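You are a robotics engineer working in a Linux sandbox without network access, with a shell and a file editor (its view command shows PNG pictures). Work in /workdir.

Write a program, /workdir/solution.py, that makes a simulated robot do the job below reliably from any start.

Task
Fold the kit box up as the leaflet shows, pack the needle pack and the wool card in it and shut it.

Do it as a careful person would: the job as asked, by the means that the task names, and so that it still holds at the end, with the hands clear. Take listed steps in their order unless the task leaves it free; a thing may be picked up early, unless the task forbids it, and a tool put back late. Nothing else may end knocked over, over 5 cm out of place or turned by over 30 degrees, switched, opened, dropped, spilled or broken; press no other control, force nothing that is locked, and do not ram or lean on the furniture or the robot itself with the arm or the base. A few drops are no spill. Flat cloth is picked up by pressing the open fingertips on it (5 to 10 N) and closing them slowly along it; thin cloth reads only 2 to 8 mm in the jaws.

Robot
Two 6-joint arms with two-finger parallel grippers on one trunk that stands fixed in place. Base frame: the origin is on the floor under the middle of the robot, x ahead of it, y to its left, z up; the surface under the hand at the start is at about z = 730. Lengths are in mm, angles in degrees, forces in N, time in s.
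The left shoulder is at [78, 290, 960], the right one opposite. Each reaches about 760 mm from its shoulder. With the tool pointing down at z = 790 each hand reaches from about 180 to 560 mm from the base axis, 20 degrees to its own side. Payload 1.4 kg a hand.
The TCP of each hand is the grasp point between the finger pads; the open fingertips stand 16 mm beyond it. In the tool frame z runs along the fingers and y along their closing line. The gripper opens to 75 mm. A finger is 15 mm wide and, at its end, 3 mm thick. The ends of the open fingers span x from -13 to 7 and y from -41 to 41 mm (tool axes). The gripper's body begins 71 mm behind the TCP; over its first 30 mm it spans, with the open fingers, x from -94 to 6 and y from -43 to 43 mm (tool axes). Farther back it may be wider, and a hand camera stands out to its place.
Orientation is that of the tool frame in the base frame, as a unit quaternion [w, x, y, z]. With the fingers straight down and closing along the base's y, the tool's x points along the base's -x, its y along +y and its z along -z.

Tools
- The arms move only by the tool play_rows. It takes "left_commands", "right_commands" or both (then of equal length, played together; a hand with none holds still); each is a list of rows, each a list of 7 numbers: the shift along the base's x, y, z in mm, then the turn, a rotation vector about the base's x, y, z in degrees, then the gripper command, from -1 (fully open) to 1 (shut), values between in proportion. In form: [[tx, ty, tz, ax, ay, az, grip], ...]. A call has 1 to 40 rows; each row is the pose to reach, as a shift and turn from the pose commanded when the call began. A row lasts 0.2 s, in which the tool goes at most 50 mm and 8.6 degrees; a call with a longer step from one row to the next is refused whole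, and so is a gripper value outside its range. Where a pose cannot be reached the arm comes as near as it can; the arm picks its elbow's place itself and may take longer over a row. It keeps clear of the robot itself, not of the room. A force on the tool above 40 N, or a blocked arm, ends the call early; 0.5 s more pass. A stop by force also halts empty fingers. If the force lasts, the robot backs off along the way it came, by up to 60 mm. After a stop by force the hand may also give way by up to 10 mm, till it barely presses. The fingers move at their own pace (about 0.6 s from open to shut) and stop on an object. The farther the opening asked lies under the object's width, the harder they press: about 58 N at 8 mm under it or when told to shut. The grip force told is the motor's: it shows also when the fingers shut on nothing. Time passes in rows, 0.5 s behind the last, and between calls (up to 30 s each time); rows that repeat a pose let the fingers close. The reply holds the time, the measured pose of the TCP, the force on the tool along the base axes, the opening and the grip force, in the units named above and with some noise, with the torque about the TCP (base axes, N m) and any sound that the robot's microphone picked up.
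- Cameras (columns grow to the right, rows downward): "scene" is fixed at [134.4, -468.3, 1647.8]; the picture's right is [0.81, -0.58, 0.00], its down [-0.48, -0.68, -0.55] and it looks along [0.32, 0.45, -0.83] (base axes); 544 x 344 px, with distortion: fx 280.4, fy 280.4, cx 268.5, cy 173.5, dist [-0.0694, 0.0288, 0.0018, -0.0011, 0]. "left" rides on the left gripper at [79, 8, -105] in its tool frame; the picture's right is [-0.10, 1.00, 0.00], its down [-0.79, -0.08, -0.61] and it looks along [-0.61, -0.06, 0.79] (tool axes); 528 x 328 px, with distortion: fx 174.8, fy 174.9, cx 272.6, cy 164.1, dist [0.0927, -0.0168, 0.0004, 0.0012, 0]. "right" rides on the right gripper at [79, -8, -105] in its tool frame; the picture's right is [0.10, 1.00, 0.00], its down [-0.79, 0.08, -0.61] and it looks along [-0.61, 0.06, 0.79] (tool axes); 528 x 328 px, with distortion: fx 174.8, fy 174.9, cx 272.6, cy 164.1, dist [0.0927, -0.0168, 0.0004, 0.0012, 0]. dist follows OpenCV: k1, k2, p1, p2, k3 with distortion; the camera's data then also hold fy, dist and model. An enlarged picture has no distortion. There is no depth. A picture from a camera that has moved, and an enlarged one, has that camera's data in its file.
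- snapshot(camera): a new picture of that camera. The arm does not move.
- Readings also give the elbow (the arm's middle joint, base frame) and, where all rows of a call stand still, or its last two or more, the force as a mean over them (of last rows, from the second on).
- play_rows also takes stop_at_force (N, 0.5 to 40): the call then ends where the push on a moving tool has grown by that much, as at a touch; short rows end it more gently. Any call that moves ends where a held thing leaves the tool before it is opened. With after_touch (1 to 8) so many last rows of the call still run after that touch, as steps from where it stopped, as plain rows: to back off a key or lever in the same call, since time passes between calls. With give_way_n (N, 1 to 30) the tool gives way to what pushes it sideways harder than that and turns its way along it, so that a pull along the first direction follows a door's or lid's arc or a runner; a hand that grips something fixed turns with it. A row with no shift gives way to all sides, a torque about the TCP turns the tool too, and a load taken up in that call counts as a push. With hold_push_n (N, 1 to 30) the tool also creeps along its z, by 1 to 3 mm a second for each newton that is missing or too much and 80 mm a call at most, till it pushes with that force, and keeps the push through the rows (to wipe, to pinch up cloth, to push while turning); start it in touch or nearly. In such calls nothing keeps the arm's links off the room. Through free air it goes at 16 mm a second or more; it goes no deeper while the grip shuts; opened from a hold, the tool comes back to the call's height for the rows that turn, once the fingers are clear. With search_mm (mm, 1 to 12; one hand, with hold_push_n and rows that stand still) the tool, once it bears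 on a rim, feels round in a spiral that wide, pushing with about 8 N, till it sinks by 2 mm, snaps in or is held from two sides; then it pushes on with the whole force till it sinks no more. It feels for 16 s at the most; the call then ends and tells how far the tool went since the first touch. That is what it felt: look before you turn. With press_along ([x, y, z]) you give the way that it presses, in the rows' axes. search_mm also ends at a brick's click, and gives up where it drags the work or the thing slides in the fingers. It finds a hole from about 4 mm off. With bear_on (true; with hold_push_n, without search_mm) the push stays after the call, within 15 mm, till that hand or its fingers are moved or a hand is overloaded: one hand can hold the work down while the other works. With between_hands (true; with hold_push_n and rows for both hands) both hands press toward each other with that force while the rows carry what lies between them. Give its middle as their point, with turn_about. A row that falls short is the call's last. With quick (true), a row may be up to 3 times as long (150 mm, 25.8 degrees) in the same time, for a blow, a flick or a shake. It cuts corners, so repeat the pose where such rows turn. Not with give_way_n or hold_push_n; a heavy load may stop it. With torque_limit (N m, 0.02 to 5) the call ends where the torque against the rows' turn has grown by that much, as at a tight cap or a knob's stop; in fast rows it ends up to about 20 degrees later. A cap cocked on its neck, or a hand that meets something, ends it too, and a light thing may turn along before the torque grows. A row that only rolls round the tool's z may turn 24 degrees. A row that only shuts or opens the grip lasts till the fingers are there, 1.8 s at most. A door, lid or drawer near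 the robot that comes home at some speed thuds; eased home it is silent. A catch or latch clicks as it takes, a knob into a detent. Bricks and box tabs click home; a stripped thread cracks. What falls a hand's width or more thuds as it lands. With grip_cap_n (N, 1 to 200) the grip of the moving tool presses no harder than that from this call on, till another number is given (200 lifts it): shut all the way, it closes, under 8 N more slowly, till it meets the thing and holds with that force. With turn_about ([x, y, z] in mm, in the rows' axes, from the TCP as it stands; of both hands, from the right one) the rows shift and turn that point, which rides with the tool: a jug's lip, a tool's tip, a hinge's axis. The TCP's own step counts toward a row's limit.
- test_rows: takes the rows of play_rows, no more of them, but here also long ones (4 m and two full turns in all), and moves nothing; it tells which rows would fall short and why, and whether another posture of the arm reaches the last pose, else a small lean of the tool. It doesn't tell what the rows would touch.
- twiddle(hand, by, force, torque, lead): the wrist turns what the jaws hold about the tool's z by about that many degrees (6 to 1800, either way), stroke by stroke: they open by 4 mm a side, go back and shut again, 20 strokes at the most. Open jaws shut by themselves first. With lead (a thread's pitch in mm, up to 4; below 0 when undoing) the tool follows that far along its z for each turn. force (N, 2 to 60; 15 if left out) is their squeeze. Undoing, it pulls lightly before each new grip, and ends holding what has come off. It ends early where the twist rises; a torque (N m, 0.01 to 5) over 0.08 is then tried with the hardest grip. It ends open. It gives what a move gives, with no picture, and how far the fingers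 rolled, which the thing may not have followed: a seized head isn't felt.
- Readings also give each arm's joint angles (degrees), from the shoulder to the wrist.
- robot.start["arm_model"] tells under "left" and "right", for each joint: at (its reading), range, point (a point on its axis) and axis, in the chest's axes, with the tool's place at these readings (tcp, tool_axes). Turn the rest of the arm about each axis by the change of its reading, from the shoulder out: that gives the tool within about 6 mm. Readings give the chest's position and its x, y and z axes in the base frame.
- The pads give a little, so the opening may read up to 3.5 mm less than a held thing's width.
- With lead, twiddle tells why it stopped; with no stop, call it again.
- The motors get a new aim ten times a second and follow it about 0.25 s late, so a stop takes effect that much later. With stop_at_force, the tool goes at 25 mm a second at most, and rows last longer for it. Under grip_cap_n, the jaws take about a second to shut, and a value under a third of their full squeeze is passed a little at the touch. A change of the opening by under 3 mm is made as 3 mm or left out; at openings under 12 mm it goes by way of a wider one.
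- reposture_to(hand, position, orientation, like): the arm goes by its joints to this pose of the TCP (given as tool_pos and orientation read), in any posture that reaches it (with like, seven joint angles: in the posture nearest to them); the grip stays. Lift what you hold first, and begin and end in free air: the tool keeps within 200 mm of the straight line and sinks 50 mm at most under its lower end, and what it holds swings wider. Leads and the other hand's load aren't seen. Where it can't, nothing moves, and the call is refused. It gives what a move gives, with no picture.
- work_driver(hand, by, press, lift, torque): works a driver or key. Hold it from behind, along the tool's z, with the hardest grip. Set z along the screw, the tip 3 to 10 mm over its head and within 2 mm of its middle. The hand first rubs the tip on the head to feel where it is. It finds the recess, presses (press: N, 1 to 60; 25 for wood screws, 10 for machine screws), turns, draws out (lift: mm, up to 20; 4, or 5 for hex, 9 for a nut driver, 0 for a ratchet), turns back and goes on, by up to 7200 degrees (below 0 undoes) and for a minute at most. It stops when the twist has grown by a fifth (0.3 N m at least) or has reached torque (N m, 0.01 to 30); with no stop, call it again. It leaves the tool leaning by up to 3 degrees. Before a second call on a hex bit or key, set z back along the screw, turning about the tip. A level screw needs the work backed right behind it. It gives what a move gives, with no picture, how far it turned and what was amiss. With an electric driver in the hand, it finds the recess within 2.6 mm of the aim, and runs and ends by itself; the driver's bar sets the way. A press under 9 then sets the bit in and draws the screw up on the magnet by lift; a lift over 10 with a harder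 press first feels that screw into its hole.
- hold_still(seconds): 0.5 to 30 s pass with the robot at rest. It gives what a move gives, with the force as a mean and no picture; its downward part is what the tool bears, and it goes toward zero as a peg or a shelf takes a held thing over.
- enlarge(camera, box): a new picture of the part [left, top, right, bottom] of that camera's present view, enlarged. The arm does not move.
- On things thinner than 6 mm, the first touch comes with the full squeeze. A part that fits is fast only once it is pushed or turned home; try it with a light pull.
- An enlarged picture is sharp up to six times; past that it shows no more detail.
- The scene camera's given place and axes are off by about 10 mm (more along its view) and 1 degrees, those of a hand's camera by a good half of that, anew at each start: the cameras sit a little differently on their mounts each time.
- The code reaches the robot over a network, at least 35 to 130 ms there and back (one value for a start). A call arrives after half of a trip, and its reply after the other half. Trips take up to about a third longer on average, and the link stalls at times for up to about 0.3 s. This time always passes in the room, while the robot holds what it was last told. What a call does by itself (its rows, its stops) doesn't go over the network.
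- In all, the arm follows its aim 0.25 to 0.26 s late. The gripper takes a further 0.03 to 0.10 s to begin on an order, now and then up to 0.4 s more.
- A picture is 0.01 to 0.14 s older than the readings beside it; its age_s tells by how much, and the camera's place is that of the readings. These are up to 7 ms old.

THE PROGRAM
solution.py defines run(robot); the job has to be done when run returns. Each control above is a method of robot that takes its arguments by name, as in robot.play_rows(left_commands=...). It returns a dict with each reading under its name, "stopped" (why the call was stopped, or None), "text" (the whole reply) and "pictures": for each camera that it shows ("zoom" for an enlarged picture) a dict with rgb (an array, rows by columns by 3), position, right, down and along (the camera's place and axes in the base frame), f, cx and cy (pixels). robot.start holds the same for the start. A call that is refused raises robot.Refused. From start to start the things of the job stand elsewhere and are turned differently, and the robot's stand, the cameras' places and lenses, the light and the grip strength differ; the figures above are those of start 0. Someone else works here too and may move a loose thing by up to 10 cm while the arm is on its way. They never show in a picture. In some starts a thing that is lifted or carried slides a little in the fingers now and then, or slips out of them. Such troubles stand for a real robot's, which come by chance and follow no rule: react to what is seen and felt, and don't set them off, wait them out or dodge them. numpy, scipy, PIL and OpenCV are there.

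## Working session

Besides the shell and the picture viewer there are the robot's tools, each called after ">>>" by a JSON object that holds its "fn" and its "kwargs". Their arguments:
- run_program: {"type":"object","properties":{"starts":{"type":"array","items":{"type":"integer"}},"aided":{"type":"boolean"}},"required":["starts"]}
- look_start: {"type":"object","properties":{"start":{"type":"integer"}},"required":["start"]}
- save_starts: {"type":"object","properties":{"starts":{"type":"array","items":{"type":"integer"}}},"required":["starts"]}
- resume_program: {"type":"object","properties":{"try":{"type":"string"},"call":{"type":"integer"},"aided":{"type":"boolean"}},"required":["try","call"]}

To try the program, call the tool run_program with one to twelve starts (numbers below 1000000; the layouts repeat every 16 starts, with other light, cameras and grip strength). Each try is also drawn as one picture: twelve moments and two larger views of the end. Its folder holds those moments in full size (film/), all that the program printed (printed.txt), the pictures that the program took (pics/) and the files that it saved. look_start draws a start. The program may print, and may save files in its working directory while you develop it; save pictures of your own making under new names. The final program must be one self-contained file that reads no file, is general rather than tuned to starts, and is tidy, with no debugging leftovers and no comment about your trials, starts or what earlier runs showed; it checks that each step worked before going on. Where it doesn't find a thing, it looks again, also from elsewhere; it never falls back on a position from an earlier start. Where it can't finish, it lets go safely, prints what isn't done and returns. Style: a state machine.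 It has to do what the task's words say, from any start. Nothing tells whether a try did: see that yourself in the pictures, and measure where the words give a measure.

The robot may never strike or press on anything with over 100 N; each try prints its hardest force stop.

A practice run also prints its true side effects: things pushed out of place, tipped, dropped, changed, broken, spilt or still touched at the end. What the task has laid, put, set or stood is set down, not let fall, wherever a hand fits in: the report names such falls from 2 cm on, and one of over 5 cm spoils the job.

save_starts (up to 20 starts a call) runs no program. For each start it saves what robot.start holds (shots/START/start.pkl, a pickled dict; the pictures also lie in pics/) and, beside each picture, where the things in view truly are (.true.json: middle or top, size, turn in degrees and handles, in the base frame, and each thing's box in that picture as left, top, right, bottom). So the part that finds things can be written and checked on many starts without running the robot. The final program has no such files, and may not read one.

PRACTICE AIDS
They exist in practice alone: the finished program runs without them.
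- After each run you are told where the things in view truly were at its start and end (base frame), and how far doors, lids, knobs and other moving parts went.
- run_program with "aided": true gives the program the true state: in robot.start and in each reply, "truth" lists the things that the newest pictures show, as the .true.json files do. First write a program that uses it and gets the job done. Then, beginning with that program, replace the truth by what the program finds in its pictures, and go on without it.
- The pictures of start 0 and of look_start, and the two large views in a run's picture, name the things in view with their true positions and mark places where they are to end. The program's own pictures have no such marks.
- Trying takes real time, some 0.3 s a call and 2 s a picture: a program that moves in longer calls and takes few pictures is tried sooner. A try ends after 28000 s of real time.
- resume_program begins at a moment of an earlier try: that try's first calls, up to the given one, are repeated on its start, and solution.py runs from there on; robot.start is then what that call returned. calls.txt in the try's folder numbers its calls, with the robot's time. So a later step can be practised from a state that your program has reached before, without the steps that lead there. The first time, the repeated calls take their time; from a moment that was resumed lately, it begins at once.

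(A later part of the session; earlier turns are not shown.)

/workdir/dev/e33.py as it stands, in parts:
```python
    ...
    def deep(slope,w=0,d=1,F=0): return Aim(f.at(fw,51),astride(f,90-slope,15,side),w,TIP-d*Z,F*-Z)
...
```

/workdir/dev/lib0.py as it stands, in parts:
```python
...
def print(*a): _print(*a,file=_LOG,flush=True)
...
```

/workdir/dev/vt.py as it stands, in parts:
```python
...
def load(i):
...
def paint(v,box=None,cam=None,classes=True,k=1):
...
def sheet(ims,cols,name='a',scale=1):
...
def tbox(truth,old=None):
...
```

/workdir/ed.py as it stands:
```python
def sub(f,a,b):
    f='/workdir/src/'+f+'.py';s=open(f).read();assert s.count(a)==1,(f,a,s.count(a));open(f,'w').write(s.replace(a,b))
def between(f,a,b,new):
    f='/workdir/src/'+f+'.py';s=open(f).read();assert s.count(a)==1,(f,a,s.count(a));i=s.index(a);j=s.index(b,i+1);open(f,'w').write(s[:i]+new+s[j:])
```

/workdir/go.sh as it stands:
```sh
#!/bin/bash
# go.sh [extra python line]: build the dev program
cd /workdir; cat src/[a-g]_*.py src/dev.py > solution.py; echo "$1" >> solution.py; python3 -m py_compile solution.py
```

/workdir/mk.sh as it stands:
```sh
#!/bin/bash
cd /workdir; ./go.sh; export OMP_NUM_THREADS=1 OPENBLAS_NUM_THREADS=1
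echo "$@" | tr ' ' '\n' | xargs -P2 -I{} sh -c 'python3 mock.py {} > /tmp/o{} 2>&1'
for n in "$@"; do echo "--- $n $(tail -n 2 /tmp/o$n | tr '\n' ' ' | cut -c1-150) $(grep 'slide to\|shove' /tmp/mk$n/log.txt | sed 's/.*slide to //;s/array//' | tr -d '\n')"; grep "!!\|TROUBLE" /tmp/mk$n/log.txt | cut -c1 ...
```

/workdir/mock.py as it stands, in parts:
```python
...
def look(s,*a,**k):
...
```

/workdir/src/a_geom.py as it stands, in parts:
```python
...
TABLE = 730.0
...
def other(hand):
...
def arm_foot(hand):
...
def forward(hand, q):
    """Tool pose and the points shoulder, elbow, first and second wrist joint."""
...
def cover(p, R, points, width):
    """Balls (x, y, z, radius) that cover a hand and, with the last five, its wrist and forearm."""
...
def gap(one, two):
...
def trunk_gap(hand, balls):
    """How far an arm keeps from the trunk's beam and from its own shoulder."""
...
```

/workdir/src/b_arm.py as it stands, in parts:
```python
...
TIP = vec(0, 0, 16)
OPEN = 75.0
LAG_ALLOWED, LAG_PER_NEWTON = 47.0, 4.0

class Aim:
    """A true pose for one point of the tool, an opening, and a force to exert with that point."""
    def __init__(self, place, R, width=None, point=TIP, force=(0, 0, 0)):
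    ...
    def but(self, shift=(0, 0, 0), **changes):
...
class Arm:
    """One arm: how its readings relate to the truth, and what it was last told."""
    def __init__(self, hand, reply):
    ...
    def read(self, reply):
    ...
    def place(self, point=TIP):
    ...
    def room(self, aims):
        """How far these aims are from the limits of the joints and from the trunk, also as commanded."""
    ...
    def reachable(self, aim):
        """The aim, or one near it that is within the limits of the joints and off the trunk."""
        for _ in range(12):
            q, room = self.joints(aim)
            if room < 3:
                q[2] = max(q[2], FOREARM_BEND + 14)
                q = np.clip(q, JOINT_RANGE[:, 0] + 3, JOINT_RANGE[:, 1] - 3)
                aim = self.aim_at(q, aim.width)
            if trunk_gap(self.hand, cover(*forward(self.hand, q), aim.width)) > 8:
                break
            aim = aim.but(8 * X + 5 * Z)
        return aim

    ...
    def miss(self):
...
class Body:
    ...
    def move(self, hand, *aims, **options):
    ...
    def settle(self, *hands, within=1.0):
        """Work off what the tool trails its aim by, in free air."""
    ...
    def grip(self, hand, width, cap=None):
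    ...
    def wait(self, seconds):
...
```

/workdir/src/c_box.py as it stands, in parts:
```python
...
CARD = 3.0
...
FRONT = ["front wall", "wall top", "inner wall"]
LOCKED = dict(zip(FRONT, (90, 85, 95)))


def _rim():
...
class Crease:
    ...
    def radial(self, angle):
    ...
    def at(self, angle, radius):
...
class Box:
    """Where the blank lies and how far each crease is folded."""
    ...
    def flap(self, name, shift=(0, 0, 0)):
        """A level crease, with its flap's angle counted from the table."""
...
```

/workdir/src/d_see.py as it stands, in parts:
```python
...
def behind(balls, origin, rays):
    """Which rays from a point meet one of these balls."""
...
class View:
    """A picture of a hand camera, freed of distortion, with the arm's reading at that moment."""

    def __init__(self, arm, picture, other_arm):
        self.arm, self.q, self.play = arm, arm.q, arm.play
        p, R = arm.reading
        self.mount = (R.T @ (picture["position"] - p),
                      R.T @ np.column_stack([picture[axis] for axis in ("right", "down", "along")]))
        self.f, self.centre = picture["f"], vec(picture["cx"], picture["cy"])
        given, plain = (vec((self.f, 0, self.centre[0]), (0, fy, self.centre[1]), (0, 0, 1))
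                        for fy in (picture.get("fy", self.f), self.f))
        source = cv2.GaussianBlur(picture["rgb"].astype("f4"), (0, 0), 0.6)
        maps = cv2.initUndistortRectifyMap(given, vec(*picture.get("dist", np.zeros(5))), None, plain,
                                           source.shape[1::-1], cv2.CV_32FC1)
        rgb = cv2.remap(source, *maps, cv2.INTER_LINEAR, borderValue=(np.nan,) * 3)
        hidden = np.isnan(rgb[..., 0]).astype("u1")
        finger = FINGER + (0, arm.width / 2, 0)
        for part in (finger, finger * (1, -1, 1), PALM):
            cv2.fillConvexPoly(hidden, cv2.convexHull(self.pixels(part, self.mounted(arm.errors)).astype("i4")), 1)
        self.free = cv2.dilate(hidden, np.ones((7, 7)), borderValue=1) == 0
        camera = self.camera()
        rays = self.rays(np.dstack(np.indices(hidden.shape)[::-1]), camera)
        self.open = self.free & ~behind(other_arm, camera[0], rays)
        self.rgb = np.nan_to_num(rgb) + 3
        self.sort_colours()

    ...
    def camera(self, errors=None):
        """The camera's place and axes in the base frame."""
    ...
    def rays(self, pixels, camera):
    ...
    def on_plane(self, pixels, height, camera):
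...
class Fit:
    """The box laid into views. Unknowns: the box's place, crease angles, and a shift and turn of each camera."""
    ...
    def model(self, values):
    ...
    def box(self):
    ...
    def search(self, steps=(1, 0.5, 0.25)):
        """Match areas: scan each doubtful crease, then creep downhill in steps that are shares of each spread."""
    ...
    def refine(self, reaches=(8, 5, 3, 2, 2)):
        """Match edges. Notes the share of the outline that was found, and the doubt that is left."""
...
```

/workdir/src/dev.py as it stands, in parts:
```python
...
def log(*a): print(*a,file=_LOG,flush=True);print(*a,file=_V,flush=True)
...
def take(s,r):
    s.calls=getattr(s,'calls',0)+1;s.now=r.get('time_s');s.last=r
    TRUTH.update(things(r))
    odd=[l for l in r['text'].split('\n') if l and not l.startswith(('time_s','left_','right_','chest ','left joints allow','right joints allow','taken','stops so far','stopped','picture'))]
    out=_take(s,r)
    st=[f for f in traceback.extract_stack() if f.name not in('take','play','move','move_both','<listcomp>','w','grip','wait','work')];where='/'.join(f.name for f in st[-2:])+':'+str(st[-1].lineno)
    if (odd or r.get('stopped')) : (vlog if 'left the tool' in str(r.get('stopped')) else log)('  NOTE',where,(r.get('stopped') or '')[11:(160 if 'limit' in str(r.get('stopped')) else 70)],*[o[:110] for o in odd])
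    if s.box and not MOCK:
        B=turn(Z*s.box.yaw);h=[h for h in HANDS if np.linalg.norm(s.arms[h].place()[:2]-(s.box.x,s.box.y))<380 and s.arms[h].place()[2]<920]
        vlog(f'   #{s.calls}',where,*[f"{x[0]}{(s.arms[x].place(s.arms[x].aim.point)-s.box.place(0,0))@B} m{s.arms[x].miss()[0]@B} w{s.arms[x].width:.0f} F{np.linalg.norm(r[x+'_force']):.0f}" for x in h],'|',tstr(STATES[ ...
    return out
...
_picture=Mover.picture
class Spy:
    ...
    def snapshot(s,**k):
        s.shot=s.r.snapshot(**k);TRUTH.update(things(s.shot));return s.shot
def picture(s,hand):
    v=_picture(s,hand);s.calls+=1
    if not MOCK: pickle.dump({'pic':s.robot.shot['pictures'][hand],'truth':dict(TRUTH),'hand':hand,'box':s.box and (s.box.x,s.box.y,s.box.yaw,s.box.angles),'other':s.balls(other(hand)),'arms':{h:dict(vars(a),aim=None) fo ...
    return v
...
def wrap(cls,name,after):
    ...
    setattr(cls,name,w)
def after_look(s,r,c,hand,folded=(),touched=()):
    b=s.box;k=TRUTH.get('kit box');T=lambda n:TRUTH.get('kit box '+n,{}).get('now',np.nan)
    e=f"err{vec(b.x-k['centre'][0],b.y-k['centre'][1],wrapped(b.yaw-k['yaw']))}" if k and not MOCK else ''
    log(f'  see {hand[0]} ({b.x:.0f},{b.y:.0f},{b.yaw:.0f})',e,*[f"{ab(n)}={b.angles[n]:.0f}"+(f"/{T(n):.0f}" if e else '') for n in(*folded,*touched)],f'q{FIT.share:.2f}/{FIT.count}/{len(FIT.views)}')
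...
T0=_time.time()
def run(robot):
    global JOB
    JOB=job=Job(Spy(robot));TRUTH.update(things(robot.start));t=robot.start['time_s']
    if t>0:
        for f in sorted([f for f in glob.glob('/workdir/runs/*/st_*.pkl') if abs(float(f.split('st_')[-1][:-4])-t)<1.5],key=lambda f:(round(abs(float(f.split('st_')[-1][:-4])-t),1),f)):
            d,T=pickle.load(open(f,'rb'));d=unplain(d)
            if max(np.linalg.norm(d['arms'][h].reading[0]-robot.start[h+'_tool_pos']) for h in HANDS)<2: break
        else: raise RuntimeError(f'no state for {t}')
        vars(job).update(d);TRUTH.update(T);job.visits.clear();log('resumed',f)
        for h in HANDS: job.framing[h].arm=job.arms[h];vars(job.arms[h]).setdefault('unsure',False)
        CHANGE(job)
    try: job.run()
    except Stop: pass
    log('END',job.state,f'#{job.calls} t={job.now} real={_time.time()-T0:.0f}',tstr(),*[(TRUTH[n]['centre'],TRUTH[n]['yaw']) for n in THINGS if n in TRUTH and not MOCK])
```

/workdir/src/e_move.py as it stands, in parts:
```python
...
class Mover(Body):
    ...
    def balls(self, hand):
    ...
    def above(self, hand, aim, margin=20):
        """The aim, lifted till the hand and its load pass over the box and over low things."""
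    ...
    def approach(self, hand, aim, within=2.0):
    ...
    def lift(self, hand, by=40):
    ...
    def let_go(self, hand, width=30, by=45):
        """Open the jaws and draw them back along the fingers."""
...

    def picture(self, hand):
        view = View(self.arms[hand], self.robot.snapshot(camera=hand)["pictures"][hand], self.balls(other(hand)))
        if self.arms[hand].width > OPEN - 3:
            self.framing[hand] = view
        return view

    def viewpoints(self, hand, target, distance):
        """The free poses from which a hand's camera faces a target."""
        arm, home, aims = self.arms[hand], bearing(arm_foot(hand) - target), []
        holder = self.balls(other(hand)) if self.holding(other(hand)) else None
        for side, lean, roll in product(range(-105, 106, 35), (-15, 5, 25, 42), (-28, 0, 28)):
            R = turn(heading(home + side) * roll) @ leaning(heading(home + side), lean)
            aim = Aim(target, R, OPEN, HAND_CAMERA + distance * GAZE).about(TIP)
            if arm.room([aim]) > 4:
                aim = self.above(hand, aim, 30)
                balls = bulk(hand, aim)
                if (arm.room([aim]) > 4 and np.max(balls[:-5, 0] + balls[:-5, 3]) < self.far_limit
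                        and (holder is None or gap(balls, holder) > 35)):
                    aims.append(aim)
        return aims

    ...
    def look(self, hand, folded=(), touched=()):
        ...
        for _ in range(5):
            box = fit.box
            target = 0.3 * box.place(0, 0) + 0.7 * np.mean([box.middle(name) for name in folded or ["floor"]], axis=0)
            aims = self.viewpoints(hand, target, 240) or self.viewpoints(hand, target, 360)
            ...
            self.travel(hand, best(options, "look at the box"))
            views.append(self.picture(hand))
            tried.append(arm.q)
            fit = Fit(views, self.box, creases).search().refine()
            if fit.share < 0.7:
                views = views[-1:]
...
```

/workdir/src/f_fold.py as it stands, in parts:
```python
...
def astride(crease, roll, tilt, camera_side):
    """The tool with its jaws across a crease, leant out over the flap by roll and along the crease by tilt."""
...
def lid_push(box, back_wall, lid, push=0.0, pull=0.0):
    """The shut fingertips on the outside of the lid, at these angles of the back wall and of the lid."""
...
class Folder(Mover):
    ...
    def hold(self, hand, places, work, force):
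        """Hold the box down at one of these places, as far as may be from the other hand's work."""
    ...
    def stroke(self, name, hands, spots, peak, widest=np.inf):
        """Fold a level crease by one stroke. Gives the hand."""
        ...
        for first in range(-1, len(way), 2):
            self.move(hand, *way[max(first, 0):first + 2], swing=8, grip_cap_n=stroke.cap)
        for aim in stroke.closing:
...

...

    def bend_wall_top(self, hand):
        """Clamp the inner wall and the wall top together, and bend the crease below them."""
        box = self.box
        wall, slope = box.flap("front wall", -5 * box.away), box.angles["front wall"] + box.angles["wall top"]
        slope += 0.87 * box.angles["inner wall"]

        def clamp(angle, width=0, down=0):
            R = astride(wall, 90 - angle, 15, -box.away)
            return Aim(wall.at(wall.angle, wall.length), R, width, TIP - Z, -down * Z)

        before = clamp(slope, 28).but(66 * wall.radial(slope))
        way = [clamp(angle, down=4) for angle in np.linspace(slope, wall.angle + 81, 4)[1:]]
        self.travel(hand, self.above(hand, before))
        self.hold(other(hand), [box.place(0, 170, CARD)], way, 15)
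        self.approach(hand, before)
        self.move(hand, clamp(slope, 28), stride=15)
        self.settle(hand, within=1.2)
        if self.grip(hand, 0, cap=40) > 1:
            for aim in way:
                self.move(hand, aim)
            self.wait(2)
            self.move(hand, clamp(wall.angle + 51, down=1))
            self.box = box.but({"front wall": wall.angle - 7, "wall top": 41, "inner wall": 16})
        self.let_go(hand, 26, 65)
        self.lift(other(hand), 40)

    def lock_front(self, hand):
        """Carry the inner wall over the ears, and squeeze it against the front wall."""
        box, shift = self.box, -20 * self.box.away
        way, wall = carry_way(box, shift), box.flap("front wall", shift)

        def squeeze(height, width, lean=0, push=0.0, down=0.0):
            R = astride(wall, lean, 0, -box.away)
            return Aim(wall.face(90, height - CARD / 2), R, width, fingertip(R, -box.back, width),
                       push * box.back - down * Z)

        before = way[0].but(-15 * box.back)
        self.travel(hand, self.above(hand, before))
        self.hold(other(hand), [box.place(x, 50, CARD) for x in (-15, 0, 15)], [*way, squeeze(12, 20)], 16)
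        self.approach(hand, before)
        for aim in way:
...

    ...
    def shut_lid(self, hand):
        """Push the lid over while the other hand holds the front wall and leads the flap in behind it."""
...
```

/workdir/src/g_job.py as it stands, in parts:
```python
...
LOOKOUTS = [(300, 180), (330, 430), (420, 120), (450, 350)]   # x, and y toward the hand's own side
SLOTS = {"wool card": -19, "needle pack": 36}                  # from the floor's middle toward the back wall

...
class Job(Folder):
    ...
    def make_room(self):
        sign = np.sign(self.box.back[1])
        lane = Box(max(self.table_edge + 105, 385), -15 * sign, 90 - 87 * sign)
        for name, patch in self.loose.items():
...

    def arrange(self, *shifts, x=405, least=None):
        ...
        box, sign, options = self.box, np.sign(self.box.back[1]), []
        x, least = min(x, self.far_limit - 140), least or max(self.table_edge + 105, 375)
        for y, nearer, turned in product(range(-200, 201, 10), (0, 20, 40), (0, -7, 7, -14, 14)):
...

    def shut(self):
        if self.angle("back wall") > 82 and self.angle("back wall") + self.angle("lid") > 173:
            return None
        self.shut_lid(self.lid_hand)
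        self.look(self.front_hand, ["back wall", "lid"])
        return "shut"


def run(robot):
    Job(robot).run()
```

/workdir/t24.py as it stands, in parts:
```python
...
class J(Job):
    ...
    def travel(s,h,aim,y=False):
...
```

View /workdir/v/a.png

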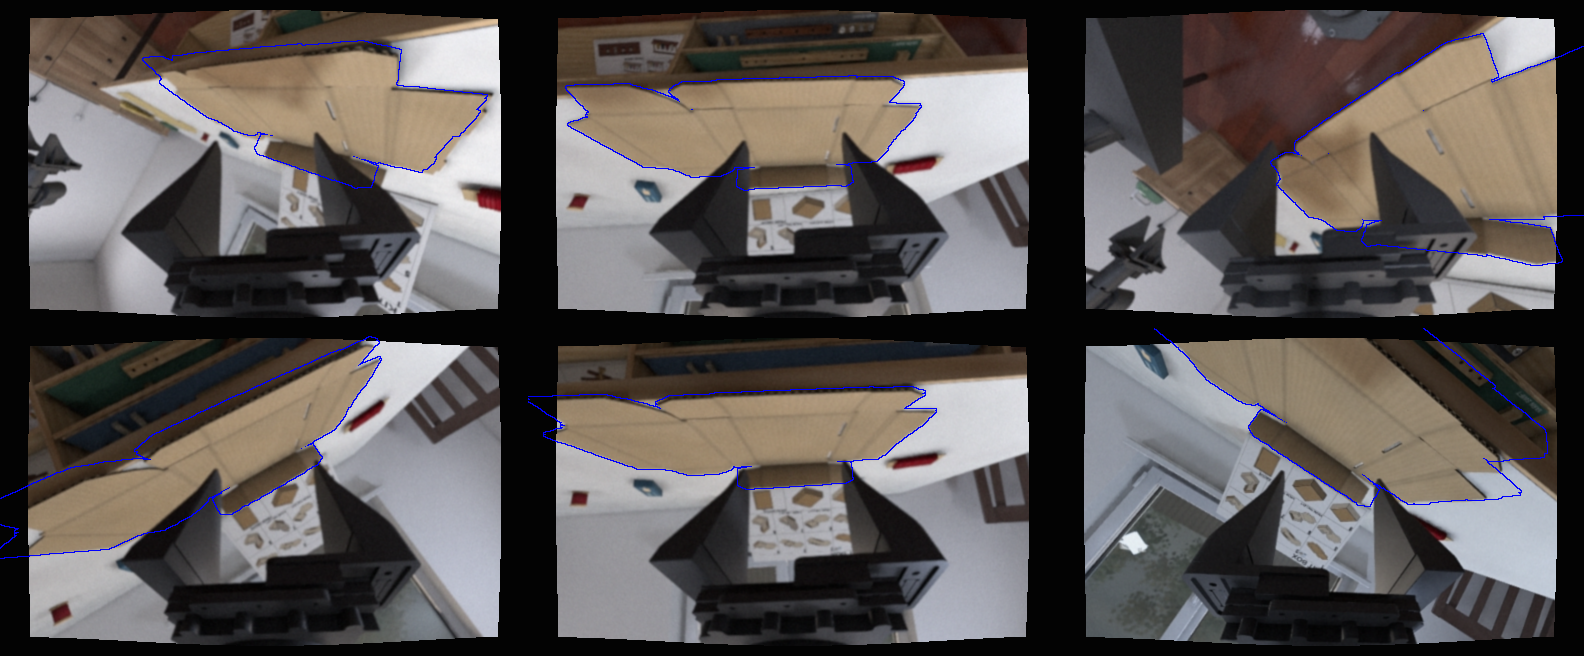

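```bash
cd /workdir && cat > t29.py <<'E'
exec(open('dev/vt.py').read())
import re
for run in sys.argv[1:]:
  for d in sorted(glob.glob(f'runs/{run}*')):
    L=open(d+'/calls_log.txt').read().split('\n');last=0
    ps=sorted(glob.glob(d+'/p*.pkl'))
    for i,l in enumerate(L):
        m=re.match(r' +#(\d+)',l)
        if m: last=int(m.group(1))
        if "robot's body" in l and 'travel:1031' in l:
            m=re.match(r' +#(\d+)',L[i+1]);n=int(m.group(1)) if m else last
            f=[p for p in ps if int(p[-8:-4])>=n][0];D=pickle.load(open(f,'rb'));h=D['hand'];a=D['arms'][h]
            b=cover(*forward(h,a['q']),75);beam=np.hypot(np.maximum(b[:,0]-165,0),np.maximum(abs(b[:,2]-815)-27,0))-np.minimum(b[:,3],48)
            sh=np.linalg.norm(b[:-5,:3]-(arm_foot(h)-15*Z),axis=1)-b[:-5,3]-68
            print(d[-7:],n,f[-8:-4],h,a['q'],'beam',beam.argmin(),round(beam.min()),b[beam.argmin()],'sh',sh.argmin(),round(sh.min()),'cam',b[15,:3],'wr',b[17,:3],b[18,:3])
E
python3 t29.py 080; grep -h "robot's body" runs/080*/log.txt | cut -c1-250 | head -5; cat t24.py | head -30
```

```text
_start2 25 0026 left [ 78.6  17.4 120.2  25.3 131.7 105.4] beam 2 16 [171.5 -12.3 879.   22. ] sh 12 222 cam [ 91.7 -99.6 891.3] wr [ 125.   -23.7 1001.1] [ 120.8   -2.6 1071.3]
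_start2 40 0041 right [ 69.1  -5.1 147.8  11.5 128.   12.4] beam 2 17 [182.8 -66.2 876.5  22. ] sh 15 63 cam [ 127.5 -171.   887.7] wr [140.  -90.1 998.2] [ 128.6 -119.9 1064.4]
_start5 43 0044 right [ 75.2   0.4 143.6   5.5 130.5  10.9] beam 15 16 [ 127.  -132.9  883.    25. ] sh 15 97 cam [ 127.  -132.9  883. ] wr [124.1 -56.8 997.5] [ 114.6  -92.8 1060.9]
_start8 20 0021 left [ 20.7 -11.4 161.1 -14.2  94.8  18.9] beam 15 8 [194.5 212.1 857.3  25. ] sh 15 90 cam [194.5 212.1 857.3] wr [242.1 231.1 985. ] [ 193.9  249.3 1037.4]
_start8 335 0336 left [ 49.1  10.6 134.9   9.3 121.5  44.9] beam 15 8 [192.7  82.9 859.7  25. ] sh 15 175 cam [192.7  82.9 859.7] wr [248.7  82.3 985.3] [ 228.2  106.  1051.8]
  NOTE look/travel:1028  left hand out of reach, approached as far as the arm can: row 15 (row 15: the arm would meet the robot's body;
  NOTE survey_picture/travel:1028  left hand out of reach, approached as far as the arm can: row 11 (row 11: the arm would meet the robot's body;
  NOTE survey_picture/travel:1031  left hand out of reach, approached as far as the arm can: row 1 (row 1: the arm would meet the robot's body; s
  NOTE survey_picture/travel:1028  right hand out of reach, approached as far as the arm can: row 17 (row 17: the arm would meet the robot's body
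  NOTE survey_picture/travel:1031  right hand out of reach, approached as far as the arm can: row 1 (row 1: the arm would meet the robot's body; 
import pickle,glob,sys,traceback
for f in sorted(glob.glob('src/[a-g]_*.py')): exec(open(f).read())
np.set_printoptions(precision=0,suppress=True,linewidth=200)
S=pickle.load(open('shots/15/start.pkl','rb'))
class R: start=S
class J(Job):
    def move_both(s,aims,stride=30,swing=6,**k):
        for h,w in aims.items():
            a=s.arms[h];P=a.path(w,60,15);r=a.room(P)
            if r<s.worst[0]: s.worst=(r,h,sys._getframe(2).f_code.co_name+str(sys._getframe(2).f_lineno))
            a.aim=P[-1];a.q=a.joints(a.aim)[0];a.width=max(a.aim.width,2.3)
        if not any(s.arms[h].aim.place[2]>930 for h in HANDS): s.gap=min(s.gap,gap(s.balls('left'),s.balls('right')))
        return True
    def travel(s,h,aim,y=False):
        a=s.arms[h];a.aim=aim;s.move(h,aim)
    def settle(s,*a,**k): pass
    def wait(s,*a): pass
    def look(s,*a,**k): pass
UP={'left side':89,'right side':89};EARS={**UP,**{n:90 for n in CREASES if 'ear' in n}};FR={**EARS,**LOCKED};WG={**FR,'left lid wing':90,'right lid wing':90,'lid flap':70}
EAR0={**UP,**{n:-22 for n in CREASES if 'ear' in n}}
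def put(j,name):
    h,pick,put=j.plan_transfer(name,Patch(vec(450,350 if 'wool' in name else -280,730),bearing(vec(390,50,0)),0,0,1));j.travel(h,put)
OPS={'back ears':(EAR0,lambda j:j.fold_ears('left',j.box.pair('back ear'),[j.box.place(0,-140,3)])),
'front ears':(EAR0,lambda j:j.fold_ears('right',j.box.pair('front ear'),[j.box.place(0,190,3)])),
'iw stroke':(EARS,lambda j:j.stroke('inner wall',['right'],[-20*j.box.away],160,widest=8)),
'pull':({**EARS,'inner wall':22},lambda j:j.pull_front('right')),
'twist':({**EARS,'inner wall':26,'front wall':49},lambda j:j.bend_wall_top('right')),
'lock':({**EARS,'inner wall':16,'front wall':42,'wall top':41},lambda j:j.lock_front('right')),
'press':(FR,lambda j:j.press_wall_top('right',45)),
'flap0':(FR,lambda j:j.stroke('lid flap',['left'],[-15*j.box.away],128)),
```

```bash
cd /workdir && ls runs/080_start2/p11[89]*.pkl runs/080_start0/p11[23]*.pkl; cat > t30.py <<'E'
exec(open('dev/vt.py').read())
# t30.py RUN n1,n2 crease,crease : redo a look with the saved prior
run=sys.argv[1];vs=[]
for n in sys.argv[2].split(','):
    f=sorted(x for x in glob.glob(f'runs/{run}*/p*.pkl') if int(x[-8:-4])>=int(n))[0]
    d=pickle.load(open(f,'rb'));a=Arm.__new__(Arm);vars(a).update(d['arms'][d['hand']]);vs.append(View(a,d['pic'],d['other']))
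B=Box(*d['box']);T=tbox(list(d['truth'].values()),B.angles)[0];names=sys.argv[3].split(',')
F=Fit(vs,B,dict.fromkeys(names,25.)).search();print('search',F.values[:F.size]);F.refine();box,c=F.model(F.values)
print(round(F.share,2),F.count,[(n,round(B.angles[n]),round(box.angles[n]),T.angles[n]) for n in names],np.sqrt(np.diag(F.covariance)))
sheet([paint(v,box,k,False,2)[100:500,150:900] for v,k in zip(vs,c)]+[paint(v,None,k,True,2)[100:500,150:900] for v,k in zip(vs,c)],len(vs))
E
python3 t30.py 080_start2 1189,1193 "back wall,lid"
```

```text
runs/080_start0/p1132.pkl
runs/080_start0/p1134.pkl
runs/080_start2/p1192.pkl
runs/080_start2/p1195.pkl
search [0.  0.  0.  0.  6.2]
0.88 403 [('back wall', 89, 88, 87.7), ('lid', 92, 87, 94.8)] [0.9 1.2 0.2 0.8 0.6]
```

View /workdir/v/a.png

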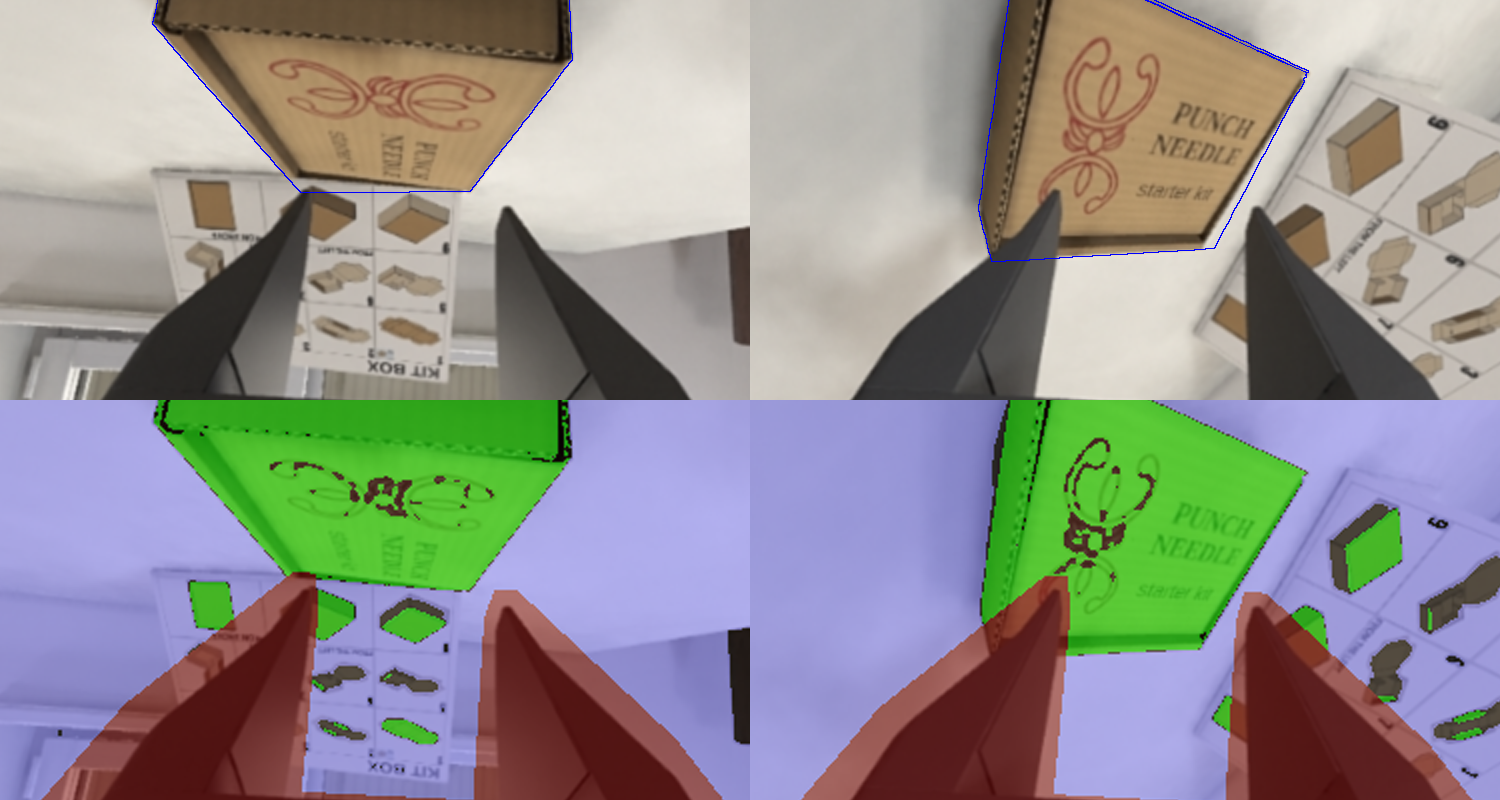

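```bash
cd /workdir && python3 - <<'E'
from ed import *
sub('d_see','def __init__(self, arm, picture, other_arm):','def __init__(self, arm, picture, other_arm, table_edge=-np.inf):')
sub('d_see','''        rays = self.rays(np.dstack(np.indices(hidden.shape)[::-1]), camera)
        self.open = self.free & ~behind(other_arm, camera[0], rays)
''','''        pixels = np.dstack(np.indices(hidden.shape)[::-1])
        self.open = (self.free & ~behind(other_arm, camera[0], self.rays(pixels, camera))
                     & (self.on_plane(pixels, TABLE, camera)[..., 0] > table_edge))
''')
sub('e_move','''        view = View(self.arms[hand], self.robot.snapshot(camera=hand)["pictures"][hand], self.balls(other(hand)))
''','''        picture = self.robot.snapshot(camera=hand)["pictures"][hand]
        view = View(self.arms[hand], picture, self.balls(other(hand)), table_edge)
''')
sub('e_move','def picture(self, hand):','def picture(self, hand, table_edge=-np.inf):')
sub('e_move','views.append(self.picture(hand))','views.append(self.picture(hand, self.table_edge))')
sub('dev','''def picture(s,hand):
    v=_picture(s,hand);''','''def picture(s,hand,*a):
    v=_picture(s,hand,*a);''')
sub('dev',"'other':s.balls(other(hand)),","'other':s.balls(other(hand)),'edge':s.table_edge,")
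sub('e_move','''            fit = Fit(views, self.box, creases).search().refine()
            if fit.share < 0.7:''','''            fit, expected = Fit(views, self.box, creases).search().refine(), Fit(views, self.box, creases).refine()
            if expected.share > fit.share + 0.04 and expected.count > fit.count:
                fit = expected
            if fit.share < 0.7:''')
sub('e_move','''                if (arm.room([aim]) > 4 and np.max''','''                if (arm.room([aim]) > 4 and trunk_gap(hand, balls) > 20 and np.max''')
sub('e_move','''trunk_gap(hand, balls) > 20 and np.max(balls[:-5, 0] + balls[:-5, 3]) < self.far_limit
                        and (holder is None or gap(balls, holder) > 35)):''','''trunk_gap(hand, balls) > 20
                        and np.max(balls[:-5, 0] + balls[:-5, 3]) < self.far_limit
                        and (holder is None or gap(balls, holder) > 35)):''')
sub('b_arm','aim.width)) > 8:','aim.width)) > 16:')
sub('b_arm','LAG_ALLOWED, LAG_PER_NEWTON = 47.0, 4.0','LAG_ALLOWED, LAG_PER_NEWTON = 44.0, 4.0')
sub('f_fold','self.move(hand, *way[max(first, 0):first + 2], swing=8, grip_cap_n=stroke.cap)','self.move(hand, *way[max(first, 0):first + 2], swing=2.5, grip_cap_n=stroke.cap)')
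between('f_fold','    def bend_wall_top','    def lock_front','''    def bend_wall_top(self, hand):
        """Clamp the inner wall and the wall top together, and bend the crease below them.

        A clamp that has caught the front wall too is dragged along by it, and is then set again less deep.
        """
        box, arm = self.box, self.arms[hand]
        wall, slope = box.flap("front wall", -5 * box.away), box.angles["front wall"] + box.angles["wall top"]
        slope += 0.87 * box.angles["inner wall"]
        angles = np.linspace(slope, wall.angle + 81, 4)[1:]

        def clamp(angle, short, width=0, down=0):
            R = astride(wall, 90 - angle, 15, -box.away)
            return Aim(wall.at(wall.angle, wall.length), R, width, TIP + short * Z, -down * Z)

        def bends(short):
            for angle in angles:
                self.move(hand, clamp(angle, short, down=4))
                if -arm.miss()[0] @ box.back > 13:
                    return False
            return True

        before = clamp(slope, 0, 28).but(66 * wall.radial(slope))
        self.travel(hand, self.above(hand, before))
        self.hold(other(hand), [box.place(0, 170, CARD)], [clamp(angle, 0) for angle in angles], 15)
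        self.approach(hand, before)
        for short in (0, 2.5, 5, 7.5):
            self.move(hand, clamp(slope, short, 28), stride=15)
            self.settle(hand, within=1.2)
            if self.grip(hand, 0, cap=40) < 1:
                break
            if bends(short):
                self.wait(2)
                self.move(hand, clamp(wall.angle + 51, short, down=1))
                self.box = box.but({"front wall": wall.angle - 7, "wall top": 41, "inner wall": 16})
                break
            self.move(hand, clamp(slope + 10, short))
            self.grip(hand, 28)
        self.let_go(hand, 26, 65)
        self.lift(other(hand), 40)

''')
sub('dev','''F{np.linalg.norm(r[x+'_force']):.0f}" for x in h]''','''F{np.linalg.norm(r[x+'_force']):.0f} L{np.linalg.norm(s.arms[x].command[0]-s.arms[x].reading[0]):.0f}" for x in h]''')
E
grep -n "def take" -A3 src/b_arm.py | head; sed -n 30,60p t24.py
```

```text
160:    def take(self, reply):
161-        self.clicks += sum(line.count("click") for line in reply["text"].splitlines() if line.startswith("heard"))
162-        for arm in self.arms.values():
163-            arm.read(reply)
'flap0':(FR,lambda j:j.stroke('lid flap',['left'],[-15*j.box.away],128)),
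'flap50':({**FR,'lid flap':50},lambda j:j.stroke('lid flap',['left'],[-15*j.box.away],128)),
'ears2':({**WG,'left back ear':80,'right back ear':80},lambda j:j.fold_ears('left',j.box.pair('back ear'),[j.box.place(0,-71,55)])),
'lift':(WG,lambda j:j.lift_lid('left')),
'sweep':({**WG,'back wall':12},lambda j:j.sweep_lid('left')),
'wool':({**WG,'back wall':42},lambda j:put(j,'wool card')),
'needle':({**WG,'back wall':42},lambda j:put(j,'needle pack')),
'shut':({**WG,'back wall':42},lambda j:j.shut_lid('left'))}
def cell(op,x,y,yaw):
    j=J(R);j.worst=(99,'-','');j.gap=99;j.box=Box(x,y,yaw).but(OPS[op][0])
    for h in HANDS: j.arms[h].aim=Aim(arm_foot(h)*(1,1.6,1)+190*X,leaning(-X,0),75)
    try: OPS[op][1](j)
    except Trouble as t: return '    --    '
    return f"{j.worst[0]:4.0f}{j.worst[1][0]}/{j.gap:3.0f} "
if __name__=='__main__':
  YS=range(-80,81,40)
  print(' '*20,*[f'{y:^10}' for y in YS])
  for op in sys.argv[1:] or OPS:
    for x,yaw in((410,4),(435,4)): print(f'{op:11s}{x:4d} {yaw:4d}',*[cell(op,x,y,yaw) for y in YS],flush=True)
```

```bash
cd /workdir && python3 - <<'E'
from ed import *
sub('dev',"s.arms[x].command[0]-s.arms[x].reading[0]","getattr(s.arms[x],'goal',s.arms[x].command)[0]-s.arms[x].reading[0]")
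sub('dev',"def after_look(","wrap(Arm,'order',lambda s,r,c,a:setattr(s,'goal',r))\ndef after_look(")
E
sed -i "s/for x,yaw in((410,4),(435,4))/for x,yaw in((420,4),(445,4))/; s/j.press_wall_top('right',45)/j.press_wall_top('right',45,20)/; s/a.width=max(a.aim.width,2.3)/a.width=max(a.aim.width,2.3);a.miss=lambda:(np.zeros(3),)*2/" t24.py; OMP_NUM_THREADS=1 python3 t24.py
```

```text
                        -80        -40         0          40         80    
back ears   420    4  -34l/ 52     8l/ 48    14l/ 50    10l/ 53     7l/ 55 
back ears   445    4  -52l/ 52    -8l/ 47     5l/ 50    12l/ 52     9l/ 54 
front ears  420    4    8r/ 57    11r/ 57     4r/ 62    -3r/ 66   -38r/ 65 
front ears  445    4    9r/ 78     9r/ 58    -6r/ 62   -33r/ 68   -57r/ 65 Traceback (most recent call last):
  File "/workdir/t24.py", line 48, in <module>
    for x,yaw in((420,4),(445,4)): print(f'{op:11s}{x:4d} {yaw:4d}',*[cell(op,x,y,yaw) for y in YS],flush=True)
                                                                      ~~~~^^^^^^^^^^^^
  File "/workdir/t24.py", line 41, in cell
    try: OPS[op][1](j)
         ~~~~~~~~~~^^^
  File "/workdir/t24.py", line 25, in <lambda>
    'iw stroke':(EARS,lambda j:j.stroke('inner wall',['right'],[-20*j.box.away],160,widest=8)),
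                               ~~~~~~~~^^^^^^^^^^^^^^^^^^^^^^^^^^^^^^^^^^^^^^^^^^^^^^^^^^^^^^
  File "<string>", line 198, in stroke
  File "<string>", line 98, in park
TypeError: J.travel() got an unexpected keyword argument 'yielding'
```

```bash
cd /workdir && sed -i "s/def travel(s,h,aim,y=False)/def travel(s,h,aim,yielding=False)/" t24.py; OMP_NUM_THREADS=1 python3 t24.py "iw stroke" pull twist lock press flap0 flap50 ears2 lift sweep wool needle shut
```

```text
                        -80        -40         0          40         80    
iw stroke   420    4   16l/ 99    16l/ 99    16l/ 99    10r/ 99    16l/ 99 
iw stroke   445    4   16l/ 99    16l/ 99    14r/ 99    16l/ 99    16l/ 99 
pull        420    4   30r/ 31    26r/ 32    21r/ 34    14r/ 36     0r/ 38 
pull        445    4   26r/ 31    21r/ 33    15r/ 35     6r/ 37    -3r/ 39 
twist       420    4   41r/ 75    32r/ 75    22r/ 74    10r/ 73   -11r/ 77 
twist       445    4   39r/ 75    30r/ 74    19r/ 74     2r/ 73   -26r/ 62 
lock        420    4   34r/ 24    33r/ 24    30r/ 23    26r/ 24    19r/ 24 
lock        445    4   31r/ 24    29r/ 23    26r/ 24    20r/ 24     9r/ 24 
press       420    4   26r/ 99    22r/ 99    17r/ 99     6r/ 99   -13r/ 99 
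press       445    4   22r/ 99    17r/ 99     8r/ 99    -7r/ 99   -32r/ 99 
flap0       420    4   16r/ 99    16r/ 99    16r/ 99    16r/ 99    16r/ 99 
flap0       445    4   16r/ 99    16r/ 99    16r/ 99    16r/ 99    16r/ 99 
flap50      420    4   16r/ 99    16r/ 99    16r/ 99    16r/ 99    16r/ 99 
flap50      445    4   16r/ 99    16r/ 99    16r/ 99    16r/ 99    16r/ 99 
ears2       420    4  -43l/ -7     9l/-14    13l/-12    18l/-10    22l/ -9 
ears2       445    4  -62l/ -7   -37l/-15     9l/-13    18l/-11    22l/ -9 
lift        420    4   -3l/ -6     5l/ -3    12l/  5     6r/ 55    22l/ 14 
lift        445    4   -6l/ -5     3l/ -2    10l/  5    15l/  9    21l/ 15 
sweep       420    4   39l/ 59    38l/ 59    30l/ 59    21l/ 60    13l/ 61 
sweep       445    4   39l/ 58    36l/ 59    27l/ 58    19l/ 59    11l/ 60 
wool        420    4   25l/ 99    26l/ 99    41l/ 99    47l/ 99    52l/ 99 
wool        445    4   37l/ 99    39l/ 99    35l/ 99    43l/ 99    32l/ 99 
needle      420    4   52r/ 99    46r/ 99    40r/ 99    48r/ 99    49r/ 99 
needle      445    4   48r/ 99    42r/ 99    27r/ 99    34r/ 99    34r/ 99 
shut        420    4   20l/ 41    20l/ 41    17l/ 41     5l/ 41    -6l/ 41 
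shut        445    4    5l/ 41    20l/ 41    14l/ 41     1l/ 41   -10l/ 41 
```

```bash
cd /workdir && python3 - <<'E'
from ed import *
sub('g_job','least or max(self.table_edge + 105, 375)','least or np.clip(self.table_edge + 105, 375, 412)')
sub('g_job','lane = Box(max(self.table_edge + 105, 385),','lane = Box(np.clip(self.table_edge + 105, 385, 412),')
sub('g_job','SLOTS = {"wool card": -19, "needle pack": 36} ','SLOTS = {"needle pack": 36, "wool card": -19} ')
between('g_job','    def shut(self):','def run(robot)','''    def shut(self):
        gape = 180 - self.angle("back wall") - self.angle("lid")
        if self.angle("back wall") > 82 and gape < 2 + self.visits["shut"]:
            return None
        if gape < 20:
            self.press_lid(self.lid_hand)
        else:
            self.shut_lid(self.lid_hand)
        self.look(self.front_hand, ["back wall", "lid"])
        return "shut"


''')
sub('f_fold','''        self.wait(2)
        self.box = box.but({"back wall": 89, "lid": 92, "lid flap": 86})
        self.lift(hand, 50)
''','''        self.wait(2)
        self.box = box.but(SHUT)
        self.lift(hand, 50)

    def press_lid(self, hand):
        self.approach(hand, lid_push(self.box, self.box.angles["back wall"], self.box.angles["lid"] - 8))
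        self.move(hand, lid_push(self.box, 90, 89, 10))
        self.wait(2)
        self.box = self.box.but(SHUT)
        self.lift(hand, 50)
''')
sub('c_box','''LOCKED = dict(zip(FRONT, (90, 85, 95)))
''','''LOCKED = dict(zip(FRONT, (90, 85, 95)))
SHUT = {"back wall": 89, "lid": 92, "lid flap": 86}
''')
E
cat > sm.py <<'E'
import sys,glob,re,collections
# sm.py RUN : short account of each try
for d in sorted(glob.glob(f'/workdir/runs/{sys.argv[1]}*'),key=lambda d:int(d.split('start')[-1])):
    L=open(d+'/log.txt').read().split('\n');out=[];st=None;c=collections.Counter();errs=[];qs=[]
    def flush():
        if st: out.append(st[:5]+':'+','.join(f'{k}{v if v>1 else ""}' for k,v in c.items()))
        c.clear()
    T=[]
    for l in L:
        w=l.split()
        if not w: continue
        if w[0]=='==': flush();st=w[1] if w[1] not in('find_blank','calibrate','find_things') else None
        elif w[0]=='stroke': c[w[1]]+=1
        elif w[0] in('slide','sweep_side','fold_ear','pull_front','bend_wall_top','lock_front','lift_lid','sweep_lid','shut_lid','shove','transfer'): c[w[0][:3]+w[0].partition('_')[2][:1]]+=1
        elif w[0]=='TROUBLE':
            m=re.match(r".*?\(['\"](.*?)['\"]\).*?\[(.*)\]",l);T.append((m.group(1)[:38]+'@'+'/'.join(x.strip(" '") for x in m.group(2).split(',') if not x.strip(" '").startswith(('w:','move','play')))) if m else l[:150])
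        elif w[0]=='NOTE':
            k='blk' if 'blocked' in l else 'F40' if '40 N' in l else 'body' if 'body' in l else 'click'*l.count('click')+('P' if 'press' in l else '') if 'click' in l else 'thud' if 'thud' in l else 'note';c[k]+=1
        elif w[0]=='see':
            m=re.search(r'err\[(.*?)\]',l)
            if m: errs.append([float(x) for x in m.group(1).split()])
            qs.append(float(re.search(r' q([\d.]+)',l).group(1)))
        elif w[0]=='edge': out.append('edge'+w[1][:3])
        elif w[0]=='inside' and 'False' in l: c['OUT']+=1
    flush()
    import numpy as np
    e=np.array(errs) if errs else np.zeros((1,3))
    print(d.split('/')[-1],' '.join(out),'| err',np.median(e,0)[:2].round(),'sd',e.std(0)[:2].round(1),'q',min(qs or [0]))
    for t,n in collections.Counter(T).items(): print('    T',n,t)
    print('   ',[l for l in L if l.startswith('END')][-1][:230] if any(l.startswith('END') for l in L) else 'NO END '+L[-2][:100])
E
python3 sm.py 080; ./mk.sh 8 5
```

```text
080_start0 edge300 make_: sides:sli2,rs5,blk,swes2,ls5 ears:sli2,fole4 front:iw3,pulf wall_:benw inner:locf,clickclickP lid_c:sli4,rlw5,blk2,body,llw5,lf4 back_:lifl,swel pack:tra2 shut:shul | err [-2. -2.] sd [1.2 1.1] q 0.77
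    T 1 the robot stopped a move@sides:1795/stroke:1315
    T 2 the robot stopped a move@lid_creases:1860/stroke:1315
    END None #1136 t=2195.8 real=1147 [415, -38] 4.0 t0 bw=88 fw=90 iw=98 lbe=90 lfe=90 llw=90 ls=90 l=95 lf=85 rbe=90 rfe=90 rlw=88 rs=90 wt=81 ([411.0, -58.0, 742.0], -176.0) ([417.0, -2.0, 743.0], 4.0)
080_start2 edge205 make_:sho sides:sli4,rs6,F402,swes2,ls5 ears:sli2,fole4 front:iw3,pulf wall_:benw3 inner:clickclick,locf lid_c:rlw5,blk3,sli3,llw4,lf4 back_:lifl,swel pack:tra2 shut:shul | err [-1.  8.] sd [1.3 1.6] q 0.84
    T 2 the robot stopped a move@sides:1795/stroke:1315
    T 3 the robot stopped a move@lid_creases:1860/stroke:1315
    END None #1197 t=2377.8 real=1199 [393, -49] 8.0 t0 bw=88 fw=90 iw=97 lbe=90 lfe=90 llw=90 ls=90 l=95 lf=85 rbe=90 rfe=90 rlw=96 rs=90 wt=82 ([396.0, -68.0, 742.0], -171.0) ([388.0, -14.0, 743.0], 9.0)
080_start5 edge210 make_:sho sides:sli2,ls5,blk,swes2,rs4 ears:sli2,fole4,body front:iw3,pulf wall_:benw5 | err [ 3. -2.] sd [0.8 2. ] q 0.87
    T 1 the robot stopped a move@sides:1795/stroke:1315
    END wall_top #696 t=1476.4 real=805 [409, 43] 178.0 t0 fw=52 iw=12 lbe=91 lfe=92 ls=88 rbe=91 rfe=91 rs=89 wt=24 ([430.0, 486.0, 739.0], 71.0) ([481.0, -358.0, 740.0], 29.0)
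080_start8 edge365 make_: sides:sli5,ls7,F40,blk3,swes2,rs5,body2 ears:sli | err [15. -6.] sd [1.5 1.1] q 0.8
    T 4 the robot stopped a move@sides:1795/stroke:1315
    T 1 the box does not show as it should@sides:1795/look:1111
    T 1 the right hand cannot reach a pose tha@ears:1816/fold_ears:1807/fold_ear:1373
    T 8 the right hand cannot reach a pose tha@ears:1816/fold_ears:1804/travel:1028
    END ears #544 t=1185.0 real=636 [461, -14] 177.0 t0 lfe=-20 ls=88 rbe=-33 rfe=-33 rs=91 ([578.0, 352.0, 739.0], -74.0) ([659.0, -326.0, 740.0], 150.0)
--- 8 The box is folded, packed and shut. mock ok 878 calls  (390,120,177)(475,80,177)(412,-50,177)(412,50,177)(390,50,177)(475,50,177)(412,30,177)
--- 5 The box is folded, packed and shut. mock ok 862 calls    shove needle pack ('right', ([   0., -140.,    0.]))(390,120,177)(385,-10,177)(405,50,177)(390,50,177)
```

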